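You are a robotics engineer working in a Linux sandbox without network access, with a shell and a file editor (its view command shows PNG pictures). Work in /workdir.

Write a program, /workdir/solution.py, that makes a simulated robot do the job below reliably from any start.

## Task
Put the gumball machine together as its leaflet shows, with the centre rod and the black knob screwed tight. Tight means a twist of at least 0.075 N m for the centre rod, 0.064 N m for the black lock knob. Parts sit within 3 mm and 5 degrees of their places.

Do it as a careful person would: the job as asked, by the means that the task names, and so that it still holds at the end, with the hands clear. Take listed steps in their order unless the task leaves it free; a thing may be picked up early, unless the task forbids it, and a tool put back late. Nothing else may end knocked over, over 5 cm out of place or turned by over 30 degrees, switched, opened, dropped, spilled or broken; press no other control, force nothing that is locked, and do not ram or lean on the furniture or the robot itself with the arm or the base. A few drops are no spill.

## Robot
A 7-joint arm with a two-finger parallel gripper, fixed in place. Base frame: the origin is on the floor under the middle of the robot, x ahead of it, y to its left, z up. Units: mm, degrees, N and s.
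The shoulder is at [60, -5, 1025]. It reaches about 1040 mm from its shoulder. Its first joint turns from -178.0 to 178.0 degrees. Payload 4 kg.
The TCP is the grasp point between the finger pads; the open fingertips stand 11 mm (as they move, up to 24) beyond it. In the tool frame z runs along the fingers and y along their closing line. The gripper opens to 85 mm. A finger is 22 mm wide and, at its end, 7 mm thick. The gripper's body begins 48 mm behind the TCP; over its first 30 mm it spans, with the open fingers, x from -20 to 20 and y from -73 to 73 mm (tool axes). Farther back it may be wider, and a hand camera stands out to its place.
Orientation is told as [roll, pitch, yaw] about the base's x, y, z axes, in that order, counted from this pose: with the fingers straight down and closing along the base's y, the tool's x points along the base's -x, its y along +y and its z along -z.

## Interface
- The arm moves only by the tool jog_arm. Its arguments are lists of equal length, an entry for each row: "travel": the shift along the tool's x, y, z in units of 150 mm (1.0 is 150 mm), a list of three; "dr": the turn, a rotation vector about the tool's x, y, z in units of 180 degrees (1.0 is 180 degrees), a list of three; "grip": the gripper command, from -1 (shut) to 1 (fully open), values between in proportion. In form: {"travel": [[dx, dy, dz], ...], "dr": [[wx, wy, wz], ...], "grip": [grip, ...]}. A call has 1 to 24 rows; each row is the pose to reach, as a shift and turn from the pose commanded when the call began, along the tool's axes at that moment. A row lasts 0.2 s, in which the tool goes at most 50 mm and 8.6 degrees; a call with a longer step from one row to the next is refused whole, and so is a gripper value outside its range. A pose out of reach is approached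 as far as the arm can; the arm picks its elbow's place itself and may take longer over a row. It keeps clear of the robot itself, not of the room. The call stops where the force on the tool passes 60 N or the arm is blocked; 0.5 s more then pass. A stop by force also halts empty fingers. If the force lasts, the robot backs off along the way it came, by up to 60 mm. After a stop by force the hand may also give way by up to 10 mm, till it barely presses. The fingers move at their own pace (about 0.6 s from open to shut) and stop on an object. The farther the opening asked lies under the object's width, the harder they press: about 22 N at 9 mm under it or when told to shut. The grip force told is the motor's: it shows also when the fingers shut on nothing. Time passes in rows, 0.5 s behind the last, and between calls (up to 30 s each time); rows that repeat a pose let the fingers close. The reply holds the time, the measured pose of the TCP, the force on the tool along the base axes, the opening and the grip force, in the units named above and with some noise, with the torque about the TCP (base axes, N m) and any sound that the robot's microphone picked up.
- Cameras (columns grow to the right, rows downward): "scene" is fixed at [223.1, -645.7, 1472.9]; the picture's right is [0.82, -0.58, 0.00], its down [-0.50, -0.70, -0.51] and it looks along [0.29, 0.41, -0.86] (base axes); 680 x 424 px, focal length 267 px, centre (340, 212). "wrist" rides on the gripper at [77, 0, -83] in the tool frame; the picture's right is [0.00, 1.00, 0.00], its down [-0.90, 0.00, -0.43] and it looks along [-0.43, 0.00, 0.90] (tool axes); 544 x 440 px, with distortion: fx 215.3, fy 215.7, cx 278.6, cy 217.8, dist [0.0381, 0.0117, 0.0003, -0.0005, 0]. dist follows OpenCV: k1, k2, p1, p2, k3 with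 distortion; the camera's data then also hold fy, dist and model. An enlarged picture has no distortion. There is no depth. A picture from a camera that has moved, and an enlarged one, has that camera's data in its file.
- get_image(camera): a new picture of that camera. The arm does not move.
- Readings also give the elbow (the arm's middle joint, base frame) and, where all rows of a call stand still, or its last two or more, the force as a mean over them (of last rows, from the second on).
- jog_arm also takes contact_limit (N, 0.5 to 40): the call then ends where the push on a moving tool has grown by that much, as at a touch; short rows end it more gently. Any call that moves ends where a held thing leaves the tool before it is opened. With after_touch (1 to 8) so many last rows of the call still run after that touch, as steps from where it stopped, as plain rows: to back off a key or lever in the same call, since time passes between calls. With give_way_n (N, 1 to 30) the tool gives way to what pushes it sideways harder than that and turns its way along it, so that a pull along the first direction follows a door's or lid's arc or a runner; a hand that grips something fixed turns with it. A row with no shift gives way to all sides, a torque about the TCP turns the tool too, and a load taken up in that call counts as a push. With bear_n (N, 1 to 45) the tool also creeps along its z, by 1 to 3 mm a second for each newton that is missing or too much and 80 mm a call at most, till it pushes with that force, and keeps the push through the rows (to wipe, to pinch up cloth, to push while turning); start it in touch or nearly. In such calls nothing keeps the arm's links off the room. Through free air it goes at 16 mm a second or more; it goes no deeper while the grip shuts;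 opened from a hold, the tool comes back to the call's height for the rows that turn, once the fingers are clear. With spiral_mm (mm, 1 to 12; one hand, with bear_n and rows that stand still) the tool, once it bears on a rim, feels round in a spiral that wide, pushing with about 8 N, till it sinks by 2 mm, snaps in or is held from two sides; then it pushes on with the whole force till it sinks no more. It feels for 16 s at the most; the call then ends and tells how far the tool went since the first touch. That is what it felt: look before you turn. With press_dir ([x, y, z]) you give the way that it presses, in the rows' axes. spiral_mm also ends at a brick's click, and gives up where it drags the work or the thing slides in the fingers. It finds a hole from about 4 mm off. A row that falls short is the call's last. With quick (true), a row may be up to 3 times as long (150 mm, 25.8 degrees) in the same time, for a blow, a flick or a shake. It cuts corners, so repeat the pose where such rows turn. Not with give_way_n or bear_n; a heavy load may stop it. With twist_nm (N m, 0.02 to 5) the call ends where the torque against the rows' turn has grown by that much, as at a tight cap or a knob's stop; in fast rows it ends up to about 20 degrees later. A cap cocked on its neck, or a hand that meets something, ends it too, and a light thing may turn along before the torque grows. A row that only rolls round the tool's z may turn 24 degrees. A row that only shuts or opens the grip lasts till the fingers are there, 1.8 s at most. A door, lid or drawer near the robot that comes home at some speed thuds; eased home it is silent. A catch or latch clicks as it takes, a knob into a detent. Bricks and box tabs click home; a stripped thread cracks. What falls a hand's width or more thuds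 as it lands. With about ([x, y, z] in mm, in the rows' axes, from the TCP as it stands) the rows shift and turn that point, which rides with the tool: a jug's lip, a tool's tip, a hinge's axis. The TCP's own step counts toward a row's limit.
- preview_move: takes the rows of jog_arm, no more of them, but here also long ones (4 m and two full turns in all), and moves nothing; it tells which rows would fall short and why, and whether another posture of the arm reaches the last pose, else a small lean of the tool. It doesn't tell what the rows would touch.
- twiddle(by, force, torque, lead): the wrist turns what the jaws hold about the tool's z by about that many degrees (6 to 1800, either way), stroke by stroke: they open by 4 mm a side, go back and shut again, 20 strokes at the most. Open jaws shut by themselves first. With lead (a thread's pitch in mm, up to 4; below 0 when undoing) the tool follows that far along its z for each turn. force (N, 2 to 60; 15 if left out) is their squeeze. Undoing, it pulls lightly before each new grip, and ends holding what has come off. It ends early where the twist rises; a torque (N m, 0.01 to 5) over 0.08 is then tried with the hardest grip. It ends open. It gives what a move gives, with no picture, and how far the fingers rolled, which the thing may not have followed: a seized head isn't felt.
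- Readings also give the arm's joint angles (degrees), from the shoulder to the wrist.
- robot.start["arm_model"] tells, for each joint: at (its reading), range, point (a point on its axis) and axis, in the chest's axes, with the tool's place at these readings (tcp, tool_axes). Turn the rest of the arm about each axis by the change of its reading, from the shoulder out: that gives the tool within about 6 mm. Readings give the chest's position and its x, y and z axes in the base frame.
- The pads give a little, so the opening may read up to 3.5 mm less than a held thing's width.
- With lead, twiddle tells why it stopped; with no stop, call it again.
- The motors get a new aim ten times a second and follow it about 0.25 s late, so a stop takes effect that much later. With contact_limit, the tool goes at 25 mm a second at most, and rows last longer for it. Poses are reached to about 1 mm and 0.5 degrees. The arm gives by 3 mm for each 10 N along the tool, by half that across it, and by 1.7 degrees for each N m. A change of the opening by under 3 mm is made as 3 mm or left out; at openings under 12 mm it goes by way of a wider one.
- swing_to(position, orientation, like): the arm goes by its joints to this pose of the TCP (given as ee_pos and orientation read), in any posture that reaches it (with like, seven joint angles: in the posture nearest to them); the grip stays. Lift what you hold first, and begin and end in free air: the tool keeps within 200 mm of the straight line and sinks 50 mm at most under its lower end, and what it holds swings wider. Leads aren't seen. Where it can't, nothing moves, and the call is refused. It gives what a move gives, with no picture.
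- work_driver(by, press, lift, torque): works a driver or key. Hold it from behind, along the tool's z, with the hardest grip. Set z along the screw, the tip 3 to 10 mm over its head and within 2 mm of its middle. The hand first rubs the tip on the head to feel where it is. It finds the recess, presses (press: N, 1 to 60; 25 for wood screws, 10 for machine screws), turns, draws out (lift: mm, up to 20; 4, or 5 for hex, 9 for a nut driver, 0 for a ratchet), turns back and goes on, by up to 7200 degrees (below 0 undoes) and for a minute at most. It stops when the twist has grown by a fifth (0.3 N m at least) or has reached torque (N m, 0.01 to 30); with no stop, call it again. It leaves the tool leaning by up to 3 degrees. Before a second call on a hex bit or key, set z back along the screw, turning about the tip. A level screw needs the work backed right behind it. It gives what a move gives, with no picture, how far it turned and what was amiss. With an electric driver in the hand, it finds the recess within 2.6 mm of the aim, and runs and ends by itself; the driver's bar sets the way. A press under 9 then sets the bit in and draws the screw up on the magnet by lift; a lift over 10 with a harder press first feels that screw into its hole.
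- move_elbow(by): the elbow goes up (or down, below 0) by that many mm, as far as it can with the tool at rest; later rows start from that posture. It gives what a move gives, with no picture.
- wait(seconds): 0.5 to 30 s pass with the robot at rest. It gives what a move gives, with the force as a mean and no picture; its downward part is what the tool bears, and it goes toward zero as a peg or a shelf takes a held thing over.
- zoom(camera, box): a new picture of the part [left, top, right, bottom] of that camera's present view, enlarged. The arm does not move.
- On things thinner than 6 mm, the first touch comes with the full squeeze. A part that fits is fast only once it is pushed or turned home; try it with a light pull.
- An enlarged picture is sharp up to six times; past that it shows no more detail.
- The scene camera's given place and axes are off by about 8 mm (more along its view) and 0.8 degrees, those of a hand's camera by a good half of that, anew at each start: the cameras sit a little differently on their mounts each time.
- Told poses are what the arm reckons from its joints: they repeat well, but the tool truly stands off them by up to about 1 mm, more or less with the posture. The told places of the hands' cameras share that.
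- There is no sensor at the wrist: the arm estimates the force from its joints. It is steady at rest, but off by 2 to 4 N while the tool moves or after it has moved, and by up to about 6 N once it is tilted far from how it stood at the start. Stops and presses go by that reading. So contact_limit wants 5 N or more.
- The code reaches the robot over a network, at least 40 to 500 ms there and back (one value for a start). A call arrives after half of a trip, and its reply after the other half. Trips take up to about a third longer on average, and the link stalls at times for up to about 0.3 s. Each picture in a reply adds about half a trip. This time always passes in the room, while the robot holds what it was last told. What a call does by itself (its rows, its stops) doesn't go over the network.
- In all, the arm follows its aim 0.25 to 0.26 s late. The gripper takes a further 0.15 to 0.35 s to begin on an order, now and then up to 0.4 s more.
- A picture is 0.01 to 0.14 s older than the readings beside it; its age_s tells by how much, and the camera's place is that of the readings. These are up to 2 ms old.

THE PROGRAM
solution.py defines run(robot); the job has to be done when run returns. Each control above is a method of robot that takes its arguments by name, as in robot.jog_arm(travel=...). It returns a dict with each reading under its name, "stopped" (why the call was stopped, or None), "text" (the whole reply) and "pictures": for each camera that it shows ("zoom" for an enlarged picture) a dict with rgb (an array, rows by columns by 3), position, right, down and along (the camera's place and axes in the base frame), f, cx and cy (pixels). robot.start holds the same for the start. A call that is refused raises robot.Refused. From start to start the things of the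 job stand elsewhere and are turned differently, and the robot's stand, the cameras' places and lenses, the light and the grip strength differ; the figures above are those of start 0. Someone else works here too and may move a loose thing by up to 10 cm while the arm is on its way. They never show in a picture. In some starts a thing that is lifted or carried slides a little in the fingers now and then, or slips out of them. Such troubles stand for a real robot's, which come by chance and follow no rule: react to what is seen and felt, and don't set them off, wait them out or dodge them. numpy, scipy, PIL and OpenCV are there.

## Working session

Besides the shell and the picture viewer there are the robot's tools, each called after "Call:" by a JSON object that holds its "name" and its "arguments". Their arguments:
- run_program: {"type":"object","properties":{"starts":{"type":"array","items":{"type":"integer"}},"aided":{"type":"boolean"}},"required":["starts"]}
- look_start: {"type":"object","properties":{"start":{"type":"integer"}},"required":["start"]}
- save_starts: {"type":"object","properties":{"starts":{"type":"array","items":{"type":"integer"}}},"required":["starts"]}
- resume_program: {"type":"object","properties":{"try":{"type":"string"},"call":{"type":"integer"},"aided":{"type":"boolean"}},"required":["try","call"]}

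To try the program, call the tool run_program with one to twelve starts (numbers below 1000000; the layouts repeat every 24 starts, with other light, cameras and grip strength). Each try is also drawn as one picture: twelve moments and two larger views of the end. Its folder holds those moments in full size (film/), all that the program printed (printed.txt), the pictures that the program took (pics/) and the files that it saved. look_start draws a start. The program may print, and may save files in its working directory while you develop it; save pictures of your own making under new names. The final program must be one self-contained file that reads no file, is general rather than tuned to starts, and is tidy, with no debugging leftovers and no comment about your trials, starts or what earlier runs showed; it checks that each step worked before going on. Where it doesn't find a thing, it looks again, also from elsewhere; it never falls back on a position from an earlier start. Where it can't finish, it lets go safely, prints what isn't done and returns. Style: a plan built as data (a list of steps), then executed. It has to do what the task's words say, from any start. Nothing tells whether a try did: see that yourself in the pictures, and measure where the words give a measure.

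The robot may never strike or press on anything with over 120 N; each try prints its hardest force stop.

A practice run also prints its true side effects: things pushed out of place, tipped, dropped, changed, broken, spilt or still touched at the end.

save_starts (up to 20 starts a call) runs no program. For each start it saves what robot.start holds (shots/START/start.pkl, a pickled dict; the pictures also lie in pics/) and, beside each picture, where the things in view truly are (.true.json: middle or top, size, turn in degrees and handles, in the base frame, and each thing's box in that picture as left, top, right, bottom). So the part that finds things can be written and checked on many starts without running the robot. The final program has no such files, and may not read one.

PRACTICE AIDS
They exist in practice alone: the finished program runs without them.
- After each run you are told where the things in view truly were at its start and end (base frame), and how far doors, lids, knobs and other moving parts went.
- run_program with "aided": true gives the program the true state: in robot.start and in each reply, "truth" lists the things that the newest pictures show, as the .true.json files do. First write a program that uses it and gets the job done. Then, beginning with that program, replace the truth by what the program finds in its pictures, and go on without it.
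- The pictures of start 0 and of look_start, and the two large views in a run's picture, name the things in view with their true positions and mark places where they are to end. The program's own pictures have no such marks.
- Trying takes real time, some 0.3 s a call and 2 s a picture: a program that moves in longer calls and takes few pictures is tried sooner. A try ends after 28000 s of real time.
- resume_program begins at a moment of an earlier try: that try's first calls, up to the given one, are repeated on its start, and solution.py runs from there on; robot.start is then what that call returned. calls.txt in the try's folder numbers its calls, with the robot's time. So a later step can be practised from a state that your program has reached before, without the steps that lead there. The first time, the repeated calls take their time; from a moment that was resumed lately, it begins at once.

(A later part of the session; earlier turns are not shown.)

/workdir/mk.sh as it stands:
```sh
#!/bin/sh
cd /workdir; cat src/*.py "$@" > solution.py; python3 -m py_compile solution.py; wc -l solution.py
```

```bash
cd /workdir && cat src/f_grasps.py src/g_plans.py
```

```text
# ---------------------------------------------------------------------------------- grasps

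HOVER = 22


@dataclass(eq=False)
class Grasp:
    hand: np.ndarray        # the hand's pose in the part's frame
    width: float            # of the part between the pads
    opening: float          # of the fingers as they come and go
    drawback: float         # how much less sure it is than the best
    seats: bool             # whether it also serves to seat the part

    def rise(self, shape):
        """How far over the grasp the hand waits, with the fingertips clear of the part."""
        return shape.high[2] - apply(self.hand, Z * finger_length(self.width))[2] + HOVER

    def ends(self, pose, rise):
        return [raised(pose @ self.hand, height) for height in (0, rise)]

    def ghosts(self, pose, rise):
        """The open hand at some heights over a part's pose."""
        return [Thing(hand_shape(round(self.opening)), raised(pose @ self.hand, height))
                for height in np.linspace(0, rise, int(rise / 25) + 2)]


def pinch(point, facing, tilt, width, spare, drawback, seats=True):
    """The grasp over a point that reaches down to that point's level."""
    aside = np.clip(tilt / 2, -5, 5)
    tips = np.array(point) + Z * (11 - abs(aside)) * abs(np.sin(np.radians(tilt)))
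    hand = hand_pose(tips, facing, tilt) @ shift((aside, 0, -finger_length(width)))
    return Grasp(hand, width, width + 2 * spare, drawback, seats)


def round_grasps(width, level, tilts, spare=7, seats=True):
    return [pinch(Z * level, facing, tilt, width, spare, tilt / 8, seats)
            for tilt in tilts for facing in range(0, 360, 15)]


def front_grasps(width, levels, height):
    """By what stands out in front of the face plate, or, just to move the part, by the plate's top."""
    return ([pinch((0, -11 - 16 * np.cos(np.radians(tilt)), level), 90, tilt, width, 5, abs(tilt - 19) / 10 + rank)
             for rank, level in enumerate(levels) for tilt in (19, 14, 26)]
            + [pinch((0, -2, height - 12), facing, tilt, 5, 7, 1 + abs(tilt) / 10, seats=False)
               for facing in (0, 180) for tilt in (0, 15, -15)])


GRASPS = {
    "body": round_grasps(16, 101, [0]),
    "chute": front_grasps(34, (4, 8), 35),
    "coin mechanism": front_grasps(10, (9, 15), 47),
    "hopper": [pinch(toward(facing + side) * 54.2 + Z * 8, facing, tilt, 5, 7, tilt / 8)
               for tilt in (0, 15) for facing in range(0, 360, 15) for side in (90, -90)],
    "dosing wheel": round_grasps(29.5, 11.5, (0, 8, 15, 22, 30)),
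    "brush plate": round_grasps(40, 4.7, (0, 8, 15, 22)),
    "centre rod": round_grasps(16, 59, [0]),
    "globe": round_grasps(58, 97.5, (0, 6, 12, 18)),
    "lid": round_grasps(26, 17, (0, 8, 15, 22)),
    "knob": round_grasps(28.5, 2.5, [0], 5) + round_grasps(28.5, 9.5, (0, 15), 5, seats=False),
}


# -------------------------------------------------------------------------------- planning

@dataclass
class Step:
    part: str
    seat: tuple             # its place in the body's frame
    entry: float            # the height over that place at which it meets the machine
    onto: str = "body"      # the thing that it is lined up with
    twist: float = 0.0      # N m at which it counts as tight, if it is screwed on


PLAN = [
    Step("chute", (0, -48.6, 12), 82.5),
    Step("coin mechanism", (0, -48.6, 47), 47.5),
    Step("hopper", (0, 0, 95), 34),
    Step("dosing wheel", (0, 0, 99), 30),
    Step("brush plate", (0, 0, 109), 20),
    Step("centre rod", (0, 0, 119.3), 9.7, twist=0.075),
    Step("globe", (0, 0, 111.5), 135, onto="hopper"),
    Step("lid", (0, 0, 209.3), 37, onto="centre rod"),
    Step("knob", (0, 0, 235.3), 11, onto="centre rod", twist=0.064),
]
OVER_ENTRY = 10
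CLEAR_OF_RIMS = 16


@dataclass
class Move:
    cost: float
    grasp: Grasp
    stops: list             # the poses that the part is taken to
    ghosts: list            # what must have room for it


def awkwardness(*poses):
    """How near poses come to the limits of the arm; infinite beyond them."""
    if not all(map(reachable, poses)):
        return np.inf
    return max((roll_of(pose) / 120) ** 2 + (max(length(wrist_of(pose)) - 690, 0) / 25) ** 2 for pose in poses)


def cheapest(moves, surcharge):
    """The move that costs least with its surcharge, which is worked out only as far as needed."""
    best = None
    for move in sorted(moves, key=lambda move: move.cost):
        if move.cost >= (best.cost if best else np.inf):
            break
        move.cost += surcharge(move)
        if move.cost < (best.cost if best else np.inf):
            best = move
    return best


class Planner:
    """Works out how things can be moved in a room."""

    def __init__(self, room):
        self.room = room
        self.failed = []        # poses at which the fingers met something unforeseen

    def movable(self):
        return [name for name in PLAINEST_FIRST
                if name in self.room.things and name not in (*self.room.machine, "centre rod")]

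    def in_the_way(self, move, name):
        return [other for other in self.movable() if other != name
                and min(ghost.room_to(self.room.things[other], AMPLE) for ghost in move.ghosts) < TIGHT]

    def taking(self, name, pose, grasps, yielding):
        """The moves that take hold of a thing at a pose, the cheapest first."""
        room, shape = self.room, SHAPES[name]
        on_machine = pose[2, 3] > room.table + 10 and length((pose - room.things["body"].pose)[:2, 3]) < 55
        moves = []
        for grasp in grasps:
            rise = grasp.rise(shape)
            cost = grasp.drawback + awkwardness(*grasp.ends(pose, rise))
            gaps = [gap_between(pose @ grasp.hand, failed) for failed in self.failed]
            if cost < np.inf and not any(distance < 12 and angle < 20 for distance, angle in gaps):
                ghosts = grasp.ghosts(pose, rise)
                cost += room.crowding(ghosts, [name, *room.machine * int(on_machine)], yielding)
                moves.append(Move(cost, grasp, [], ghosts))
        return sorted((move for move in moves if move.cost < np.inf), key=lambda move: move.cost)

    def leaving(self, name, takes, goals, rise, ignored, yielding=()):
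        """The best move that goes on from one of some takes to one of some goals."""
        def surcharge(move):
            ghosts = [*move.grasp.ghosts(move.stops[0], rise), Thing(SHAPES[name], move.stops[0])]
            move.ghosts = move.ghosts + ghosts
            return self.room.crowding(ghosts, [name, *ignored], yielding)

        return cheapest((Move(take.cost + awkwardness(*take.grasp.ends(goal, rise)), take.grasp, [goal], take.ghosts)
                         for take in takes for goal in goals), surcharge)

    def seating(self, step, takes, body=None, yielding=()):
        """The best move that goes on from one of some takes to the part's seat."""
        body = self.room.things["body"].pose if body is None else body
        seats = [body @ standing(step.seat, spin) for spin in range(0, 360, SHAPES[step.part].period or 15)]
        return self.leaving(step.part, [take for take in takes if take.grasp.seats], seats,
                            step.entry + OVER_ENTRY, self.room.machine, yielding)

    def fetching(self, step, pose, yielding=()):
        """The best move that takes a part from a pose to its seat."""
        return self.seating(step, self.taking(step.part, pose, GRASPS[step.part], yielding), yielding=yielding)

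    def spots(self, name, keep_clear):
        """Poses on the trays at which a part has room and is easy to take, the best first."""
        room, shape = self.room, SHAPES[name]
        near = place_of(room.things["body"].pose)
        places = room.tray_floors(10, shape.high[0] + 6)
        bare = [length(room.clutter - place).min(initial=99) - shape.high[0] for place in places]
        costs = length(places - near) / 100 + abs(length((places - SHOULDER)[:, :2]) - 580) / 60 - np.minimum(bare, 25) / 5
        for index in np.argsort(costs):
            pose = standing(places[index], bearing(places[index] - SHOULDER) - 90) @ shift(-shape.centre * (1, 1, 0))
            thing = Thing(shape, pose)
            if bare[index] > 4 and all(thing.room_to(other, 25) > 20
                                       for other in [*room.others(name, *TRAYS), *keep_clear]):
                yield pose

    def parking(self, name, takes, keep_clear=()):
        """A move that goes on from one of some takes to a free spot, from which the part can be seated."""
        step = next(step for step in PLAN if step.part == name)
        shape = SHAPES[name]
        for spot in islice(self.spots(name, keep_clear), 40):
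            for yaws in ([0], [-40, 40], [-80, 80]) if shape.period == 360 else [range(0, 360, 30)]:
                goals = [turn(Z * yaw, apply(spot, shape.centre)) @ spot for yaw in yaws]
                move = self.leaving(name, takes[:12], goals, HOVER + shape.high[2], ())
                if move and any(take.grasp.seats for take in self.taking(name, move.stops[0], GRASPS[name], ())):
                    return move
        return None

    def workability(self, body):
        """What the first and the last step cost with the body at a pose."""
        cost = 0.0
        for step in (PLAN[-1], PLAN[0]):
            takes = [Move(grasp.drawback, grasp, [], []) for grasp in GRASPS[step.part][:3]]
            move = self.seating(step, takes, body, self.movable())
            if move is None:
                return np.inf
            cost += move.cost - 9 * len(self.in_the_way(move, step.part))
        return cost

    def shoving(self):
        """The best move that slides and turns the body to where it can be worked on."""
        room = self.room
        body = room.things["body"]
        takes = self.taking("body", body.pose, GRASPS["body"], self.movable())

        def sweep(start, offset, spin):
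            shares = np.linspace(0, 1, int(max(length(offset) / 15, abs(spin) / 9)) + 2)
            return [shift(offset * share) @ start @ turn(Z * spin * share) for share in shares]

        def surcharge(move):
            slid, goal = move.stops
            poses = sweep(body.pose, place_of(slid - body.pose), 0)
            cost = room.crowding([Thing(body.shape, pose) for pose in (goal, slid)], ["body", *self.movable()])
            cost += self.workability(goal) if cost < np.inf else 0
            if cost == np.inf:
                return cost
            spin = wrap(yaw_of(goal) - yaw_of(slid))
            turning = sweep(slid, 0 * Z, spin)
            if room.crowding([Thing(body.shape, pose) for pose in turning], ["body", *self.movable()]) > 2:
                turning = [raised(pose, CLEAR_OF_RIMS) for pose in turning]
                cost += 3 + max(length((place_of(slid) - SHOULDER)[:2]) - 590, 0) / 5
            move.stops = [slid, *turning, goal]
            move.grasp = min((take.grasp for take in takes),
                             key=lambda grasp: awkwardness(*(pose @ grasp.hand for pose in (body.pose, *turning[::3], goal))))
            move.ghosts = [Thing(body.shape, pose) for pose in poses[1:] + turning]
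            move.ghosts += [Thing(hand_shape(30), pose @ move.grasp.hand) for pose in poses + turning]
            return cost + room.crowding(move.ghosts, ["body"], self.movable())

        moves = []
        for offset in np.mgrid[-130:131:10, -130:131:10, 0:1].reshape(3, -1).T if takes else ():
            slid = shift(offset) @ body.pose
            square = wrap(bearing(place_of(slid) - SHOULDER) - 90 - yaw_of(slid))
            for spin in {0, *(15 * round(wrap(square + aside) / 15) for aside in range(-45, 46, 15))}:
                cost = length(offset) / 40 + abs(spin) / 120 + abs(wrap(spin - square)) / 60
                moves.append(Move(cost, None, [slid, slid @ turn(Z * spin)], []))
        return cheapest(moves, surcharge)
```

```bash
cd /workdir && cat src/h_looking.py src/i_handling.py
```

```text
# --------------------------------------------------------------------------------- looking

@dataclass
class Load(Thing):
    """A part in the fingers; its pose is in the hand's frame."""
    name: str
    grasp: Grasp


class Looker:
    """Takes the hand about the room and keeps track of where things are."""

    def __init__(self, robot):
        self.arm = Arm(robot)
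        self.room = Room()
        self.load = None

    def movers(self):
        hand = Thing(hand_shape(round(self.arm.opening)), np.eye(4))
        return [hand, self.load] if self.load else [hand]

    def travel(self, *goals):
        """Goes to the first of some poses that can be reached without touching anything."""
        for goal in goals:
            if reachable(goal) and self.room.clearance(self.movers(), goal, 16) > TIGHT:
                route = self.room.route(self.arm.pose, goal, self.movers())
                if route:
                    return self.arm.move(*route, stride=25 if self.load else 40)
        raise Setback("no free way was found")

    def look(self, point, width, distance, aside=0, tilt=8):
        """Takes the camera over a point and pictures its surroundings."""
        outward = bearing(point - SHOULDER)
        self.travel(*(self.arm.vantage(point, distance + farther, outward + aside, tilt)
                      for farther in (0, 30, 60, 100, 150)))
        return self.arm.view(point, width)

    def find_body(self):
        shape, arm = SHAPES["body"], self.arm
        scene = arm.robot.start["pictures"]["scene"]
        guess = scan(shape, shift(Z * self.room.table), View(scene, camera_pose(scene)))[0][1]
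        outward = bearing(place_of(guess) - SHOULDER)
        arm.swing(hand_pose(SHOULDER + toward(outward) * 450 + Z * 50, outward))
        view = self.look(apply(guess, Z * 94), 330, 300)
        found = max((fit(shape, pose, [view], (10, 10, 30, 0, 0, 6)) for _, pose in scan(shape, guess, view)),
                    key=lambda found: found.support)
        self.room.things["body"] = Thing(shape, found.pose)

    def calibrate(self):
        """Measures the body, the table's height and the camera's place on the hand together."""
        body, arm = self.room.things["body"], self.arm
        views = [self.look(apply(body.pose, Z * 100), 150, distance, aside, tilt) for distance, aside, tilt in
                 ((200, 0, 0), (200, -95, 0), (210, -55, 35), (230, 0, 30), (210, 55, 35), (200, 95, 0))]
        poses = [fit(body.shape, body.pose, [view], (12, 12, 12, 0, 0, 4), give=(12, 12, 12, 1, 1, 4)).pose
                 for view in views]
        front = max((0, 90, 180, 270), key=lambda yaw: sum(judge(body.shape, pose @ turn(Z * yaw), [view]).support
                                                           for pose, view in zip(poses, views)))
        poses = [pose @ turn(Z * front) for pose in poses]
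        poses[0] = standing(place_of(poses[0]), yaw_of(poses[0]))
        for _ in range(2):
            arm.mount, body.pose, error = calibrate(body.shape, poses, views, arm.mount)
            poses = [fit(body.shape, body.pose, [view], (1.5, 1.5, 1.5, 0, 0, 1)).pose for view in views]
        if error > 1.2:
            raise Setback("the pictures of the body do not agree")
        self.room.table = body.pose[2, 3]

    def find_furnishings(self):
        centre = place_of(self.room.things["body"].pose)
        outward = toward(bearing(centre - SHOULDER))
        for aside in (0, 40, -40):
            missing = [name for name in FURNISHINGS if name not in self.room.things]
            views = [self.look(centre + outward * out, 2000, 420, aside, tilt)
                     for out, tilt in ((60, 28), (-60, 12)) if missing]
            for name in missing:
                self.room.locate(name, views)

    def overviews(self):
        """Sets of views that cover the trays and what lies between them, and then more of the table."""
        trays = self.room.trays()
        if len(trays) == 2:
            along = trays[0].pose[:3, 1]
            spots = [tray.middle + along * step for tray in trays for step in (-75, 75)]
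            spots += [np.mean(spots, 0) + along * step for step in (-130, 130)]
            yield [self.look(spot, 320, 330) for spot in sorted(spots, key=lambda spot: bearing(spot - SHOULDER))]
        outward = bearing(self.room.things["body"].middle - SHOULDER)
        floor = np.array([*SHOULDER[:2], self.room.table])
        for angle in (0, -20, 20, -40, 40):
            yield [self.look(floor + toward(outward + angle) * out, 320, 330, 25, 15) for out in (420, 590, 760)]

    def survey(self, names):
        """Searches the table for parts until all are found."""
        room = self.room
        for round_, views in enumerate(self.overviews()):
            names = [name for name in names if not room.locate(name, views)]
            if round_ == 0:
                room.note_clutter(views)
                for name in set(TRAYS) & set(room.things):
                    room.things[name].pose = room.refit(name, room.things[name].pose, views, 2).pose
            if not names:
                return
        raise Setback(f"not found: {', '.join(names)}")

    def sight(self, name, view, spread):
        """Measures a part anew; tells whether it is still there."""
        thing = self.room.things[name]
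        found = self.room.refit(name, thing.pose, [view], spread)
        log("sight", name, found, thing.pose, view, blinds=self.room.blinds(name))  # DEV
        if found.support < thing.shape.faint + 0.05:
            self.room.lose(name)
            return False
        thing.pose = found.pose
        return True

    def find(self, name):
        """Makes sure where a part is: at its known place, near that, or anywhere."""
        room, width = self.room, SHAPES[name].radius + 140

        def confirmed():
            return name in room.things and self.sight(name, self.look(room.things[name].middle, width, 230), 6)

        if confirmed():
            return
        if name in room.lost:
            near = np.array([*room.lost.pop(name)[:2], room.table])
            if room.locate(name, [self.look(near, 340, 330, aside) for aside in (-30, 30)]) and confirmed():
                return
        self.survey([name])
        if not confirmed():
            raise Setback(f"the {name} was not found")

    def measure_machine(self, spread):
        """Fits the body to views from three sides; tells whether it is near its known place."""
        room = self.room
        body = room.things["body"]
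        views = [self.look(apply(body.pose, Z * 100), 170, 220, aside, tilt)
                 for aside, tilt in ((-60, 30), (0, 8), (60, 30))]
        found = fit(body.shape, body.pose, views, (spread, spread, 0, 0, 0, spread), room.blinds("body"))
        log("machine", "body", found, body.pose, views[1], blinds=room.blinds("body"))  # DEV
        if found.support > 0.3:
            room.move_machine(found.pose)
        return found.support > 0.3

    def find_machine(self):
        raise Setback("the machine is not where it was")


# -------------------------------------------------------------------------------- handling

class Handler(Looker):
    """Takes hold of things and puts them down."""

    def __init__(self, robot):
        super().__init__(robot)
        self.planner = Planner(self.room)

    def close_view(self, thing):
        return self.arm.view(thing.middle, thing.shape.radius + 100)

    def take(self, name, grasp):
        """Closes the fingers on a thing, after a last look at it."""
        arm, thing = self.arm, self.room.things[name]
        rise = grasp.rise(thing.shape)
        arm.open_to(grasp.opening)
        self.travel(raised(thing.pose @ grasp.hand, rise))
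        if name == "body":
            self.line_up("body", Z * 129, 20)
        elif not self.sight(name, self.close_view(thing), 3):
            raise Setback(f"the {name} is not where it was")
        goal = thing.pose @ grasp.hand
        arm.trim(raised(goal, rise - HOVER + 6))
        blocked = arm.feel(goal, 3) and arm.pose[2, 3] > goal[2, 3] + 1.5
        if not blocked:
            arm.open_to(0)
        say("closed", arm.opening - grasp.width, "off", place_of(arm.pose) - place_of(goal), blocked)  # DEV
        if blocked or abs(arm.opening - grasp.width) > 3:
            self.planner.failed.append(goal)
            arm.open_to(grasp.opening)
            arm.feel(raised(arm.pose, rise), 5, limit=15)
            raise Setback(f"the fingers did not get hold of the {name}")

    def pick(self, name, grasp):
        self.take(name, grasp)
        part = self.room.things.pop(name)
        self.load = Load(part.shape, inverse(self.arm.pose) @ part.pose, name, grasp)
        self.arm.move(raised(self.arm.pose, 30), stride=6)
        self.check_load()

    def held(self):
        return Thing(self.load.shape, self.arm.pose @ self.load.pose)

    def holds(self):
        return abs(self.arm.opening - self.load.grasp.width) < 3.5

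    def check_load(self):
        """Measures how the part sits in the fingers; tells how far it has slid."""
        arm, load, part = self.arm, self.load, self.held()
        view = self.close_view(part)
        for spread in ((3, 1.5, 3, 2, 4, 3), (10, 2, 10, 4, 15, 6)):
            found = fit(load.shape, part.pose, [view], spread, axes=arm.pose @ shift(Z * 18),
                        give=(3, 3, 3, 0.3, 0.3, 0.3), trust=1.15)
            log("held", load.name, found, part.pose, view)  # DEV
            if self.holds() and found.support > load.shape.faint:
                load.pose = inverse(arm.pose) @ found.pose
                return length(self.held().middle - part.middle)
        raise Setback(f"the {load.name} is not in the fingers as it was")

    def let_go(self, rise):
        arm, load = self.arm, self.load
        self.room.things[load.name] = self.held()
        self.load = None
        arm.open_to(load.grasp.opening)
        arm.move(raised(arm.pose, rise), stride=10)

    def put_down(self, spot):
        load = self.load

        def over(height):
            return raised(spot @ inverse(load.pose), height)

        self.travel(over(25))
        self.check_load()
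        self.arm.trim(over(20))
        self.arm.feel(over(-1.5), 2)
        self.let_go(load.grasp.rise(load.shape))

    def set_aside(self, name, keep_clear=()):
        """Puts a part, from the table or from the fingers, where it is out of the way and easy to take."""
        planner = self.planner
        if not self.load:
            self.find(name)
            takes = planner.taking(name, self.room.things[name].pose, GRASPS[name], ())
        else:
            takes = [Move(0.0, replace(self.load.grasp, hand=inverse(self.load.pose)), [], [])]
        move = planner.parking(name, takes, keep_clear)
        if move is None:
            raise Setback(f"the {name} cannot be set aside")
        say("aside", name, place_of(move.stops[0]), move.grasp.seats)  # DEV
        if not self.load:
            self.pick(name, move.grasp)
        self.put_down(move.stops[0])
        self.find(name)

    def shove_body(self, move):
        """Slides and turns the body by its post, with a part of its weight taken up."""
        arm, room = self.arm, self.room
        self.take("body", move.grasp)
        in_hand = inverse(arm.pose) @ room.things["body"].pose
        try:
            arm.move(raised(arm.pose, 3), *(raised(stop, 3) @ inverse(in_hand) for stop in move.stops), stride=5)
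            say("shoved", place_of(arm.pose @ in_hand) - place_of(move.stops[-1]), arm.force)  # DEV
        finally:
            rest = arm.pose @ in_hand
            rest = standing([*rest[:2, 3], room.table], yaw_of(rest))
            arm.move(rest @ inverse(in_hand), stride=2)
            arm.open_to(move.grasp.opening)
            room.move_machine(rest)
            arm.move(raised(arm.pose, move.grasp.rise(SHAPES["body"])), stride=10)
        if not self.measure_machine(6):
            self.find_machine()

    def line_up(self, name, point, reach):
        """Measures, from the edges around a point of it, how far a thing of the machine is off its known place."""
        mark, blinds = self.room.things[name], self.room.blinds(name)
        if self.load and self.load.name != "globe":
            blinds.append((self.load.shape, self.held().pose, 1.0))
        view = self.arm.view(apply(mark.pose, point), 90 + reach)
        found = fit(mark.shape.around(point, reach), mark.pose, [view], (3, 3, 0, 0, 0, 0), blinds)
        log("mark", name, found, mark.pose, view, blinds=blinds)  # DEV
        if found.support < 0.33:
            self.find_machine()
            raise Setback("the machine is not where it was")
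        return place_of(found.pose) - place_of(mark.pose)

    def recover(self):
        """Brings the hand up into free air, and finds out whether it still holds its load."""
        arm, load = self.arm, self.load
        if load and not self.holds():
            self.room.lost[load.name] = self.held().middle
            self.load = None
        for _ in range(12):
            if self.room.clearance(self.movers(), arm.pose, 16) > 6 or arm.feel(drawn_in(raised(arm.pose, 15)), 5, limit=15):
                break
```

```bash
cd /workdir && cat src/j_assembly.py dev/tail.py dev/r.sh dev/show.py dev/ld.py dev/plan.py dev/t4.py
```

```text
# -------------------------------------------------------------------------------- assembly

ATTEMPTS = 6
PITCH = 1.25
NUDGES = ((0, 0), (0, -1.2), (1.2, 0), (-1.2, 0), (0, 1.2))


class Assembler(Handler):
    """Carries out the steps of the plan."""

    def get_bearings(self):
        self.find_body()
        self.calibrate()
        self.find_furnishings()
        self.survey(PLAINEST_FIRST)

    def station_body(self):
        """Sees to it that the body stands where all of its seats can be reached."""
        for _ in range(5):
            say("workability", self.planner.workability(self.room.things["body"].pose))  # DEV
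            if self.planner.workability(self.room.things["body"].pose) < 7:
                return
            move = self.planner.shoving()
            if move is None:
                break
            say("shove", move.cost, place_of(move.stops[-1] - self.room.things["body"].pose), yaw_of(move.stops[-1]), move.stops[1][2, 3] - self.room.table)  # DEV
            if not self.make_way(move, "body"):
                self.shove_body(move)
        raise Setback("there is no room to work on the body")

    def make_way(self, move, name):
        """Sets aside a part that is in the way of a move; tells whether there was one."""
        blockers = self.planner.in_the_way(move, name)
        if blockers:
            self.set_aside(blockers[0], move.ghosts)
        return bool(blockers)

    def fetch(self, step):
        """Picks up a step's part in a way in which it can be seated."""
        self.find(step.part)
        for _ in range(4):
            yielding = self.planner.movable()
            move = self.planner.fetching(step, self.room.things[step.part].pose, yielding)
            if move is None:
                self.set_aside(step.part)
            elif not self.make_way(move, step.part):
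                say("grasp", move.cost, "roll", roll_of(move.ghosts[0].pose), "tilt", 180 - lean_of(move.grasp.hand))  # DEV
                return self.pick(step.part, move.grasp)
        raise Setback(f"there is no way to take the {step.part}")

    def approach(self, step):
        """Brings the part over its seat; gives the seat's pose as it is seen from there."""
        load, things = self.load, self.room.things
        move = self.planner.seating(step, [Move(0.0, replace(load.grasp, hand=inverse(load.pose)), [], [])])
        if move is None:
            self.set_aside(step.part)
            raise Setback(f"the {step.part} cannot be seated as it is held")
        seat, mark = move.stops[0], things[step.onto]
        if step.part in FRONT_PARTS:
            mouth, reach = np.array(step.seat) + Z * step.entry, 45
        else:
            mouth, reach = Z * mark.shape.high[2], 60 if step.onto == "hopper" else 20
            seat[:2, 3] = apply(mark.pose, mouth)[:2]
        over = raised(seat @ inverse(load.pose), step.entry + OVER_ENTRY)
        back = toward(facing_of(over)) * -(load.shape.high[0] + 12) * (step.part != "globe")
        self.travel(*(shift(back * share + Z * up) @ over for share in (1, 0.5) for up in (0, 25)), over)
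        seat = shift(self.line_up(step.onto, mouth, reach)) @ seat
        self.travel(raised(seat @ inverse(load.pose), step.entry + OVER_ENTRY - 3))
        self.check_load()
        return seat

    def lower(self, step, seat):
        """Lowers the part into its seat, or onto its thread, feeling about if it catches."""
        arm, front = self.arm, step.part in FRONT_PARTS

        def over(height):
            funnel = Y * -1.3 * (front and height > step.entry - 4)
            offset = np.array([*nudge, 0]) * (height > step.entry - 4) + funnel + Z * height
            return seat @ shift(offset) @ inverse(self.load.pose)

        def height():
            return self.held().pose[2, 3] - seat[2, 3]

        for nudge in NUDGES:
            arm.trim(over(step.entry + 3))
            for level, stride in ((step.entry - 3, 1.2), (step.entry - 9, 1.5), (4, 4), (-2, 1.2)):
                if level < height() and arm.feel(over(level), stride):
                    break
            say("down to", height(), "force", arm.force)  # DEV
            if not front:
                self.check_load()
            aside = length((self.held().pose - seat)[:2, 3])
            if (height() < step.entry - 0.8 and aside < 2) if step.twist else height() < 2:
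                return
            arm.move(raised(arm.pose, step.entry + 6 - height()), stride=5)
            self.check_load()
        raise Setback(f"the {step.part} catches")

    def screw(self, step, seat):
        """Turns the part home, to twice the twist that is asked for."""
        arm = self.arm
        tight = any(arm.twiddle(by=1800, force=15, torque=2 * step.twist, lead=PITCH) for _ in range(5))
        say("screwed", tight, self.held().pose[2, 3] - seat[2, 3])  # DEV
        if not tight or self.held().pose[2, 3] - seat[2, 3] > 3.5:
            self.let_go(self.load.grasp.rise(self.load.shape))
            raise Setback(f"the {step.part} did not come tight")
        self.load.pose = inverse(arm.pose) @ seat

    def inspect(self, step):
        """Makes sure that the part rests in its place."""
        room = self.room
        part = room.things[step.part]
        if not self.sight(step.part, self.look(part.middle, part.shape.radius + 100, 190), 2):
            raise Setback(f"the {step.part} is not in its place")
        rest = inverse(room.things["body"].pose @ shift(step.seat)) @ part.pose
        off = apply(rest, part.shape.centre) - part.shape.centre
        say("rests", off, lean_of(rest), wrap(yaw_of(rest), part.shape.period or 1))  # DEV
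        if length(off) > 3 or lean_of(rest) > 4.5 or abs(wrap(yaw_of(rest), part.shape.period or 1)) > 4:
            raise Setback(f"the {step.part} does not sit right")

    def assemble(self, step):
        if self.load and self.load.name != step.part:
            self.set_aside(self.load.name)
        if not self.load:
            self.fetch(step)
        seat = self.approach(step)
        self.lower(step, seat)
        if step.twist:
            self.screw(step, seat)
        self.let_go(max(self.load.grasp.rise(self.load.shape), 50))
        self.inspect(step)
        self.room.machine.append(step.part)

    def persist(self, action, *arguments):
        """Does something, and tries again after a setback."""
        for attempts_left in reversed(range(ATTEMPTS)):
            try:
                return action(*arguments)
            except Setback:
                say("SETBACK", __import__("sys").exc_info()[1])  # DEV
                self.recover()
                if not attempts_left:
                    raise


def run(robot):
    assembler = Assembler(robot)
    assembler.get_bearings()
    assembler.persist(assembler.station_body)
    for step in PLAN:
        say("==", step.part)  # DEV
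        assembler.persist(assembler.assemble, step)


import pickle, time, traceback
np.set_printoptions(suppress=True, precision=1, linewidth=170)
_LOG, _STATE, _CALLS, _OUT = [], {}, [0], open('log.txt', 'w')
def say(*a):
    words = [f"[{_CALLS[0]}]", *[round(float(x), 1) if isinstance(x, (float, np.floating)) else x for x in a]]
    print(*words, file=_OUT, flush=True)
    if a[0] in ("SETBACK", "STOP", "SOUND", "aside", "shove", "SHOW"): print(*words)
def _key(shape): return [k for k, s in SHAPES.items() if s is shape][0]
def log(kind, name, found, before, view, blinds=()):
    c = SHAPES[name].centre
    say(kind, name[:5], f"sup {found.support:.2f} seen {found.seen:.2f} d", apply(found.pose, c) - apply(before, c), "rot", rotation_of(found.pose @ inverse(before)))
    _LOG.append(dict(call=_CALLS[0], kind=kind, name=name, pose=found.pose, before=before, support=found.support, png=cv2.imencode('.png', view.rgb)[1], lens=view.lens, camera=view.camera, tool=view.tool, opening=view.opening,
                     blinds=[(_key(b[0]), b[1], b[2]) for b in blinds]))
class _Counted:
    def __init__(self, robot): self._r = robot; self.start = robot.start; self.Refused = robot.Refused
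    def __getattr__(self, k):
        f = getattr(self._r, k)
        def call(**kw):
            _CALLS[0] += 1
            r = f(**kw)
            if k == "twiddle": say("twiddle", r["fingers rolled"], r["stopped"], r["ee_pos"][2])
            elif r.get("stopped"): say("STOP" if "contact_limit" not in kw or "touch" not in r["stopped"] else "touch", k, r["stopped"][:90])
            extra = [l for l in r["text"].split("\n") if "sound" in l or "heard" in l]
            if extra: say("SOUND", extra)
            return r
        return call
_run = run
def run(robot):
    t = time.time()
    try:
        _run(_Counted(robot))
        print("FINISHED")
    except Exception:
        print(traceback.format_exc()[-500:]); traceback.print_exc(file=_OUT)
    pickle.dump(dict(log=_LOG, **_STATE), open('log.pkl', 'wb'))
    print('real', round(time.time() - t), 'cpu', round(time.process_time()), 'MB', __import__('resource').getrusage(0).ru_maxrss // 1024)
def keep(job):
    _STATE.setdefault('states', {})[_CALLS[0]] = dict(mount=job.arm.mount, lens=job.arm.lens, grip=job.arm.grip, table=job.room.table, machine=list(job.room.machine), clutter=job.room.clutter, lost=dict(job.room.lost),
        things={k: t.pose.copy() for k, t in job.room.things.items()}, load=job.load and (job.load.name, job.load.pose.copy(), [g.hand is job.load.grasp.hand for g in GRASPS[job.load.name]].index(True)))
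def restore(robot, run, call):
    s = pickle.load(open(f'/workdir/runs/{run}/log.pkl', 'rb'))['states'][call]
    robot.start = dict(robot.start, pictures=dict(wrist=s['lens']))
    job = Assembler(robot); _CALLS[0] = call
    job.arm.mount, job.arm.grip, job.room.table, job.room.machine, job.room.clutter, job.room.lost = (s[k] for k in ('mount', 'grip', 'table', 'machine', 'clutter', 'lost'))
    job.room.things = {k: Thing(SHAPES[k], p) for k, p in s['things'].items()}
    job.load = s['load'] and Load(SHAPES[s['load'][0]], s['load'][1], s['load'][0], GRASPS[s['load'][0]][s['load'][2]])
    return job
def _kept(name):
    f = getattr(Assembler, name)
    def g(self, *a, **k):
        keep(self); say("state", name)
        return f(self, *a, **k)
    setattr(Assembler, name, g)
for _n in ('assemble', 'station_body', 'approach', 'recover'): _kept(_n)
def _go(job):
    if len(job.room.machine) == 1 and not job.load: job.persist(job.station_body)
    for step in PLAN[len(job.room.machine) - 1:]:
        say("==", step.part)
        job.persist(job.assemble, step)
#!/bin/sh
# r.sh RUN CALL [file with extra code using job]: builds a solution that resumes
cd /workdir
{ echo; echo "def _run(robot):"; echo "    job = restore(robot, '$1', $2); arm, room = job.arm, job.room"; 
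if [ -n "$3" ]; then sed 's/^/    /' "$3"; else echo "    _go(job)"; fi; } > tmp/resume.py
./mk.sh dev/tail.py tmp/resume.py
exec(open('/workdir/dev/ld.py').read())
def loadlog(run):
    L=pickle.load(open(f'/workdir/runs/{run}/log.pkl','rb'))['log']
    for e in L:
        K=e['lens']; e['view']=View(dict(rgb=e['rgb'] if 'rgb' in e else cv2.imdecode(e['png'],1),f=K[0,0],fy=K[1,1],cx=K[0,2]+.5,cy=K[1,2]+.5),e['camera'],e['tool'],e['opening'])
        e['blinds']=[(SHAPES[k],p,m) for k,p,m in e['blinds']]
    return L
if __name__=='__main__' and len(sys.argv)>2:
    L=loadlog(sys.argv[1]); a=[int(x) for x in sys.argv[2].replace('-',',').split(',')]
    sel=[e for e in L if (a[0]<=e['call']<=a[1] if '-' in sys.argv[2] else e['call'] in a)]
    save([overlay(e['view'],[(SHAPES[e['name']],e['pose'])],text=f"{e['call']} {e['kind']} {e['name']}",blinds=e['blinds']) for e in sel],'tmp/a.png',int(sys.argv[3]) if len(sys.argv)>3 else 3)
import glob,sys,pickle,time
sys.path.insert(0,'/workdir/dev')
exec(''.join(open(f).read() for f in sorted(glob.glob('/workdir/src/*.py'))))
from sheet import save
np.set_printoptions(suppress=True,precision=2,linewidth=170)
MOUNT0=np.eye(4); MOUNT0[:3,3]=[77,0,-83]; MOUNT0[:3,:3]=np.array([[0,1,0],[-0.9026,0,-0.4305],[-0.4305,0,0.9026]]).T
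def oldview(s,mount=MOUNT0,told=False):
    T=np.eye(4);T[:3,:3]=s['R'];T[:3,3]=s['p']
    if told:
        C=np.eye(4);C[:3,:3]=np.array([s['right'],s['down'],s['along']]).T;C[:3,3]=s['position'];T=C@inverse(MOUNT0)
    return View(s,T@mount,T,85)
def overlay(view,items,scale=1,text='',gain=1,blinds=()):
    im=cv2.resize(view.rgb,None,fx=scale,fy=scale,interpolation=cv2.INTER_CUBIC)
    if gain!=1: im=np.clip((im-np.median(im))*gain+110,0,255).astype(np.uint8)
    for shape,pose in items:
        for u in view.project(edges_in_view(shape,pose,view,blinds)[0][:,:3]):
            cv2.circle(im,tuple((((u+.5)*scale-.5)*16).astype(int)),12,(0,255,255),-1,cv2.LINE_AA,4)
    cv2.putText(im,text,(4,16),0,.55,(255,255,0),2); return im
import json
def truth(n):
    T={}
    for f in glob.glob(f'/workdir/shots/{n}/pics/*true.json'):
        for t in json.load(open(f))['things']: T.setdefault(t['name'].split()[-1],t)
    return T
def loadviews(run,final=True):
    D=pickle.load(open(glob.glob(f'/workdir/runs/{run}/views.pkl')[0],'rb')); out=[]
    for d in D['views']:
        v=View(d['picture'],d['tool']@(D['mount'] if final else d['mount']),d['tool'],d['opening']); v.joints=d['joints']; v.note=d.get('note',''); out.append(v)
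    return out,D
exec(open('/workdir/dev/ld.py').read())
def room_of(n):
    D=pickle.load(open(f'/workdir/tmp/room{n}.pkl','rb')); R=Room()
    if isinstance(D,tuple): D,R.clutter=D
    R.things={k:Thing(SHAPES[k],p) for k,p in D.items()}; return R
def simulate(R):
    P=Planner(R); out=[]
    def aside(name,keep=()):
        m=P.parking(name,P.taking(name,R.things[name].pose,GRASPS[name],()),keep)
        if m is None: raise Setback('no aside '+name)
        out.append(f'ASIDE {name[:4]} {m.cost:.1f}'); R.things[name].pose=m.stops[0]
    try:
        for _ in range(5):
            w=P.workability(R.things['body'].pose); out.append(f'w{w:.1f}')
            if w<7: break
            m=P.shoving()
            if m is None: raise Setback('no shove')
            b=P.in_the_way(m,'body')
            if b: aside(b[0],m.ghosts)
            else:
                g=m.stops[-1]; out.append(f"SHOVE {m.cost:.1f} d{length(place_of(g-R.things['body'].pose)):.0f} t{wrap(yaw_of(g)-yaw_of(R.things['body'].pose)):.0f} r{length((place_of(g)-SHOULDER)[:2]):.0f} up{m.stops[1][2,3]-R.table:.0f}"); R.move_machine(g)
        for step in PLAN:
            if step.part not in R.things: out.append('-'); continue
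            for _ in range(4):
                m=P.fetching(step,R.things[step.part].pose,P.movable())
                if m is None: aside(step.part); continue
                b=P.in_the_way(m,step.part)
                if b: aside(b[0],m.ghosts); continue
                out.append(f'{step.part[:3]} {m.cost:.1f}/{180-lean_of(m.grasp.hand):.0f}'); R.things[step.part].pose=m.stops[0]; R.machine.append(step.part); break
            else: raise Setback('loop')
    except Setback as e: out.append('FAIL '+str(e))
    return ' '.join(out)
if __name__=='__main__':
    for n in sys.argv[1:]:
        t=time.time(); print(n,simulate(room_of(int(n))),f'{time.time()-t:.0f}s',flush=True)
exec(open('/workdir/dev/ld.py').read())
KEY={'chute':'chute','coin mechanism':'mechanism','hopper':'hopper','dosing wheel':'wheel','brush plate':'plate','centre rod':'rod','globe':'globe','lid':'lid','knob':'knob'}
for run in sys.argv[1:]:
    V,_=loadviews(run); n=int(run.split('start')[1])%24; T=truth(n); Zs=V[9:15] if run.startswith('010') else V[9:]; W=V[7:9]
    R=Room(); tb=T['body']; R.things['body']=Thing(SHAPES['body'],fit(SHAPES['body'],standing([*tb['centre'][:2],740],tb['yaw'])@shift(Y*3),V[1:4],(2,2,1,0,0,1)).pose); out=[]; t=time.time(); del V
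    for name in FURNISHINGS+PLAINEST_FIRST:
        shape=SHAPES[name]
        if not R.locate(name,W if name in FURNISHINGS else Zs): out.append(name+' MISS'); continue
        f=R.things[name]
        if KEY.get(name) in T:
            e=length(f.middle[:2]-T[KEY[name]]['centre'][:2]); y=wrap(yaw_of(f.pose)-T[KEY[name]]['yaw'],shape.period or 1); dz=f.middle[2]-T[KEY[name]]['centre'][2]
            if e>3 or abs(y)>2 or abs(dz)>2.5: out.append(f'{name} ERR {e:.0f} {y:.0f} z{dz:.0f}')
    for name in TRAYS: R.things[name].pose=R.refit(name,R.things[name].pose,Zs,2).pose
    R.note_clutter(Zs)
    print(n,'|'.join(out),f'{time.time()-t:.0f}s',len(R.clutter),flush=True)
    pickle.dump(({k:v.pose for k,v in R.things.items()},R.clutter),open(f'tmp/room{n}.pkl','wb'))
    ims=[overlay(v,[(t.shape,t.pose) for t in R.things.values()]) for v in Zs]
    for im,v in zip(ims,Zs):
        for u in v.project(R.clutter): cv2.circle(im,tuple(u.astype(int)),1,(255,0,255),-1)
    save(ims,f'tmp/s{n}.png',3)
```

```bash
cd /workdir && ./mk.sh dev/tail.py
```

```text
1754 solution.py
```

Call:
{"name": "run_program", "arguments": {"starts": [2,0,1,8]}}

```text
start 2: the program ran to its end; ended at 553 s after 235 calls; force stops 0; side effects: gb rod is still touched; picture: runs/020_start2/film.png
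truly, at the start (base frame, mm): red machine body middle [376.0, -442.0, 804.0], turned -139.0 degrees; gumball chute middle [211.0, -476.0, 761.0], turned -137.0 degrees; coin mechanism middle [270.0, -538.0, 767.0], turned -137.0 degrees; red hopper middle [482.0, -206.0, 756.0], turned -133.0 degrees; white dosing wheel middle [235.0, -676.0, 755.0], turned -137.0 degrees; silver brush plate middle [149.0, -578.0, 751.0], turned -137.0 degrees; clear globe middle [611.0, -329.0, 796.0], turned -137.0 degrees; red globe lid middle [327.0, -584.0, 757.0], turned -34.0 degrees; centre rod middle [494.0, -374.0, 812.0], turned -133.0 degrees; black lock knob middle [369.0, -275.0, 753.0], turned 29.0 degrees; grey parts tray middle [238.0, -604.0, 748.0], turned -137.0 degrees; coin middle [-335.0, -573.0, 821.0], turned -9.0 degrees; coin middle [-361.0, -529.0, 823.0], turned 153.0 degrees
truly, at the end (base frame, mm): red machine body middle [368.0, -432.0, 824.0], turned -130.0 degrees; red hopper middle [369.0, -432.0, 867.0], turned -160.0 degrees; white dosing wheel middle [368.0, -433.0, 870.0], turned -130.0 degrees; silver brush plate middle [368.0, -432.0, 876.0], turned -130.0 degrees; clear globe middle [610.0, -329.0, 796.0], turned -137.0 degrees; red globe lid middle [327.0, -584.0, 757.0], turned -34.0 degrees; centre rod middle [366.0, -430.0, 942.0], turned -127.0 degrees; black lock knob middle [369.0, -274.0, 753.0], turned 29.0 degrees; grey parts tray middle [519.0, -294.0, 749.0], turned -133.0 degrees; grey parts tray middle [238.0, -604.0, 748.0], turned -137.0 degrees; gumball machine leaflet middle [541.0, -720.0, 873.0], turned -136.0 degrees
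[203] STOP jog_arm stopped in row 4: the force on the tool changed by as much as was asked; the commanded pos
[211] SETBACK the centre rod does not sit right
[227] SETBACK the machine is not where it was
[229] SETBACK the machine is not where it was
[231] SETBACK the machine is not where it was
[233] SETBACK the machine is not where it was
[235] SETBACK the machine is not where it was
at = self.approach(step)
  File "solution.py", line 1747, in g
    return f(self, *a, **k)
  File "solution.py", line 1608, in approach
    seat = shift(self.line_up(step.onto, mouth, reach)) @ seat
                 ~~~~~~~~~~~~^^^^^^^^^^^^^^^^^^^^^^^^^
  File "solution.py", line 1527, in line_up
    self.find_machine()
    ~~~~~~~~~~~~~~~~~^^
  File "solution.py", line 1401, in find_machine
    raise Setback("the machine is not where it was")
<run_path>.Setback: the machine is not where it was

real 858 cpu 34 MB 203

start 0: the program ran to its end; ended at 584 s after 276 calls; force stops 0; side effects: gb lid is still touched; picture: runs/020_start0/film.png
truly, at the start (base frame, mm): red machine body middle [435.0, -524.0, 804.0], turned -134.0 degrees; gumball chute middle [241.0, -520.0, 761.0], turned -135.0 degrees; coin mechanism middle [349.0, -456.0, 762.0], turned 84.0 degrees; red hopper middle [537.0, -261.0, 756.0], turned -136.0 degrees; white dosing wheel middle [271.0, -719.0, 755.0], turned -135.0 degrees; silver brush plate middle [182.0, -624.0, 751.0], turned -135.0 degrees; clear globe middle [655.0, -394.0, 796.0], turned 172.0 degrees; red globe lid middle [347.0, -612.0, 757.0], turned -62.0 degrees; centre rod middle [540.0, -429.0, 812.0], turned -136.0 degrees; black lock knob middle [439.0, -315.0, 753.0], turned 93.0 degrees; grey parts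 tray middle [569.0, -352.0, 749.0], turned -136.0 degrees
truly, at the end (base frame, mm): red machine body middle [435.0, -523.0, 804.0], turned -134.0 degrees; gumball chute middle [393.0, -482.0, 769.0], turned -135.0 degrees; red hopper middle [438.0, -525.0, 847.0], turned -162.0 degrees; silver brush plate middle [438.0, -525.0, 856.0], turned -134.0 degrees; clear globe middle [439.0, -526.0, 903.0], turned 143.0 degrees; red globe lid middle [347.0, -612.0, 787.0], turned -62.0 degrees; centre rod middle [438.0, -526.0, 923.0], turned -150.0 degrees; grey parts tray middle [272.0, -647.0, 748.0], turned -135.0 degrees; gumball machine leaflet middle [606.0, -785.0, 873.0], turned -136.0 degrees; grey parts tray middle [569.0, -352.0, 749.0], turned -136.0 degrees
[64] aside coin mechanism [ 496.9 -391.3  744.3] False
[224] STOP jog_arm stopped in row 6: the force on the tool changed by as much as was asked; the commanded pos
[276] SETBACK no free way was found
[276] SETBACK no free way was found
[276] SETBACK no free way was found
[276] SETBACK no free way was found
[276] SETBACK no free way was found
[276] SETBACK no free way was found
", line 1667, in assemble
    seat = self.approach(step)
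  File "solution.py", line 1747, in g
    return f(self, *a, **k)
  File "solution.py", line 1607, in approach
    self.travel(*(shift(back * share + Z * up) @ over for share in (1, 0.5) for up in (0, 25)), over)
    ~~~~~~~~~~~^^^^^^^^^^^^^^^^^^^^^^^^^^^^^^^^^^^^^^^^^^^^^^^^^^^^^^^^^^^^^^^^^^^^^^^^^^^^^^^^^^^^^^
  File "solution.py", line 1286, in travel
    raise Setback("no free way was found")
<run_path>.Setback: no free way was found

real 889 cpu 48 MB 208

start 1: the program ran to its end; ended at 154 s after 84 calls; force stops 0; side effects: gb chute is still touched; picture: runs/020_start1/film.png
truly, at the start (base frame, mm): red machine body middle [298.0, -568.0, 804.0], turned -142.0 degrees; gumball chute middle [86.0, -553.0, 761.0], turned 32.0 degrees; coin mechanism middle [156.0, -622.0, 767.0], turned -134.0 degrees; red hopper middle [366.0, -286.0, 756.0], turned 54.0 degrees; white dosing wheel middle [155.0, -801.0, 755.0], turned 42.0 degrees; silver brush plate middle [38.0, -669.0, 751.0], turned -134.0 degrees; clear globe middle [469.0, -431.0, 796.0], turned -140.0 degrees; red globe lid middle [230.0, -692.0, 757.0], turned -134.0 degrees; centre rod middle [379.0, -453.0, 812.0], turned -139.0 degrees; black lock knob middle [417.0, -515.0, 753.0], turned -80.0 degrees
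truly, at the end (base frame, mm): red machine body middle [282.0, -546.0, 804.0], turned -142.0 degrees; gumball chute middle [234.0, -488.0, 862.0], turned -142.0 degrees; coin mechanism middle [154.0, -625.0, 767.0], turned -133.0 degrees; red hopper middle [366.0, -286.0, 756.0], turned 54.0 degrees; white dosing wheel middle [156.0, -804.0, 755.0], turned 42.0 degrees; silver brush plate middle [36.0, -674.0, 751.0], turned -133.0 degrees; clear globe middle [469.0, -431.0, 796.0], turned -140.0 degrees; red globe lid middle [229.0, -694.0, 757.0], turned -133.0 degrees; centre rod middle [379.0, -453.0, 812.0], turned -139.0 degrees; black lock knob middle [417.0, -515.0, 753.0], turned -80.0 degrees; grey parts tray middle [413.0, -377.0, 749.0], turned -139.0 degrees; grey parts tray middle [128.0, -693.0, 748.0], turned -133.0 degrees; gumball machine leaflet middle [434.0, -841.0, 873.0], turned -139.0 degrees
[61] SETBACK the chute does not sit right
[76] SETBACK the machine is not where it was
[78] SETBACK the machine is not where it was
[80] SETBACK the machine is not where it was
[82] SETBACK the machine is not where it was
[84] SETBACK the machine is not where it was
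at = self.approach(step)
  File "solution.py", line 1747, in g
    return f(self, *a, **k)
  File "solution.py", line 1608, in approach
    seat = shift(self.line_up(step.onto, mouth, reach)) @ seat
                 ~~~~~~~~~~~~^^^^^^^^^^^^^^^^^^^^^^^^^
  File "solution.py", line 1527, in line_up
    self.find_machine()
    ~~~~~~~~~~~~~~~~~^^
  File "solution.py", line 1401, in find_machine
    raise Setback("the machine is not where it was")
<run_path>.Setback: the machine is not where it was

real 207 cpu 27 MB 199

start 8: the program ran to its end; ended at 155 s after 93 calls; force stops 0; side effects: gb chute is still touched; picture: runs/020_start8/film.png
truly, at the start (base frame, mm): red machine body middle [432.0, -576.0, 804.0], turned -118.0 degrees; gumball chute middle [284.0, -459.0, 757.0], turned -64.0 degrees; coin mechanism middle [266.0, -615.0, 767.0], turned -135.0 degrees; red hopper middle [517.0, -283.0, 756.0], turned -137.0 degrees; white dosing wheel middle [282.0, -792.0, 755.0], turned 115.0 degrees; silver brush plate middle [146.0, -660.0, 751.0], turned -135.0 degrees; clear globe middle [651.0, -393.0, 796.0], turned -95.0 degrees; red globe lid middle [338.0, -687.0, 757.0], turned -135.0 degrees; centre rod middle [518.0, -452.0, 812.0], turned -137.0 degrees; black lock knob middle [452.0, -383.0, 753.0], turned -137.0 degrees
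truly, at the end (base frame, mm): red machine body middle [393.0, -527.0, 804.0], turned -130.0 degrees; gumball chute middle [339.0, -438.0, 863.0], turned -148.0 degrees; coin mechanism middle [266.0, -615.0, 767.0], turned -135.0 degrees; red hopper middle [517.0, -283.0, 756.0], turned -137.0 degrees; white dosing wheel middle [282.0, -792.0, 755.0], turned 115.0 degrees; silver brush plate middle [146.0, -660.0, 751.0], turned -135.0 degrees; clear globe middle [651.0, -393.0, 796.0], turned -95.0 degrees; red globe lid middle [338.0, -687.0, 757.0], turned -135.0 degrees; centre rod middle [518.0, -452.0, 812.0], turned -137.0 degrees; black lock knob middle [452.0, -383.0, 753.0], turned -137.0 degrees; grey parts tray middle [548.0, -375.0, 749.0], turned -137.0 degrees; grey parts tray middle [237.0, -682.0, 748.0], turned -135.0 degrees; gumball machine leaflet middle [566.0, -790.0, 873.0], turned -129.0 degrees
[49] shove 1.9 [-40.  50.   0.] -148.4 0.0
[68] SETBACK the machine is not where it was
[83] SETBACK the machine is not where it was
[85] SETBACK the machine is not where it was
[87] SETBACK the machine is not where it was
[89] SETBACK the machine is not where it was
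[91] SETBACK the machine is not where it was
[93] SETBACK the machine is not where it was
at = self.approach(step)
  File "solution.py", line 1747, in g
    return f(self, *a, **k)
  File "solution.py", line 1608, in approach
    seat = shift(self.line_up(step.onto, mouth, reach)) @ seat
                 ~~~~~~~~~~~~^^^^^^^^^^^^^^^^^^^^^^^^^
  File "solution.py", line 1527, in line_up
    self.find_machine()
    ~~~~~~~~~~~~~~~~~^^
  File "solution.py", line 1401, in find_machine
    raise Setback("the machine is not where it was")
<run_path>.Setback: the machine is not where it was

real 185 cpu 38 MB 199
```

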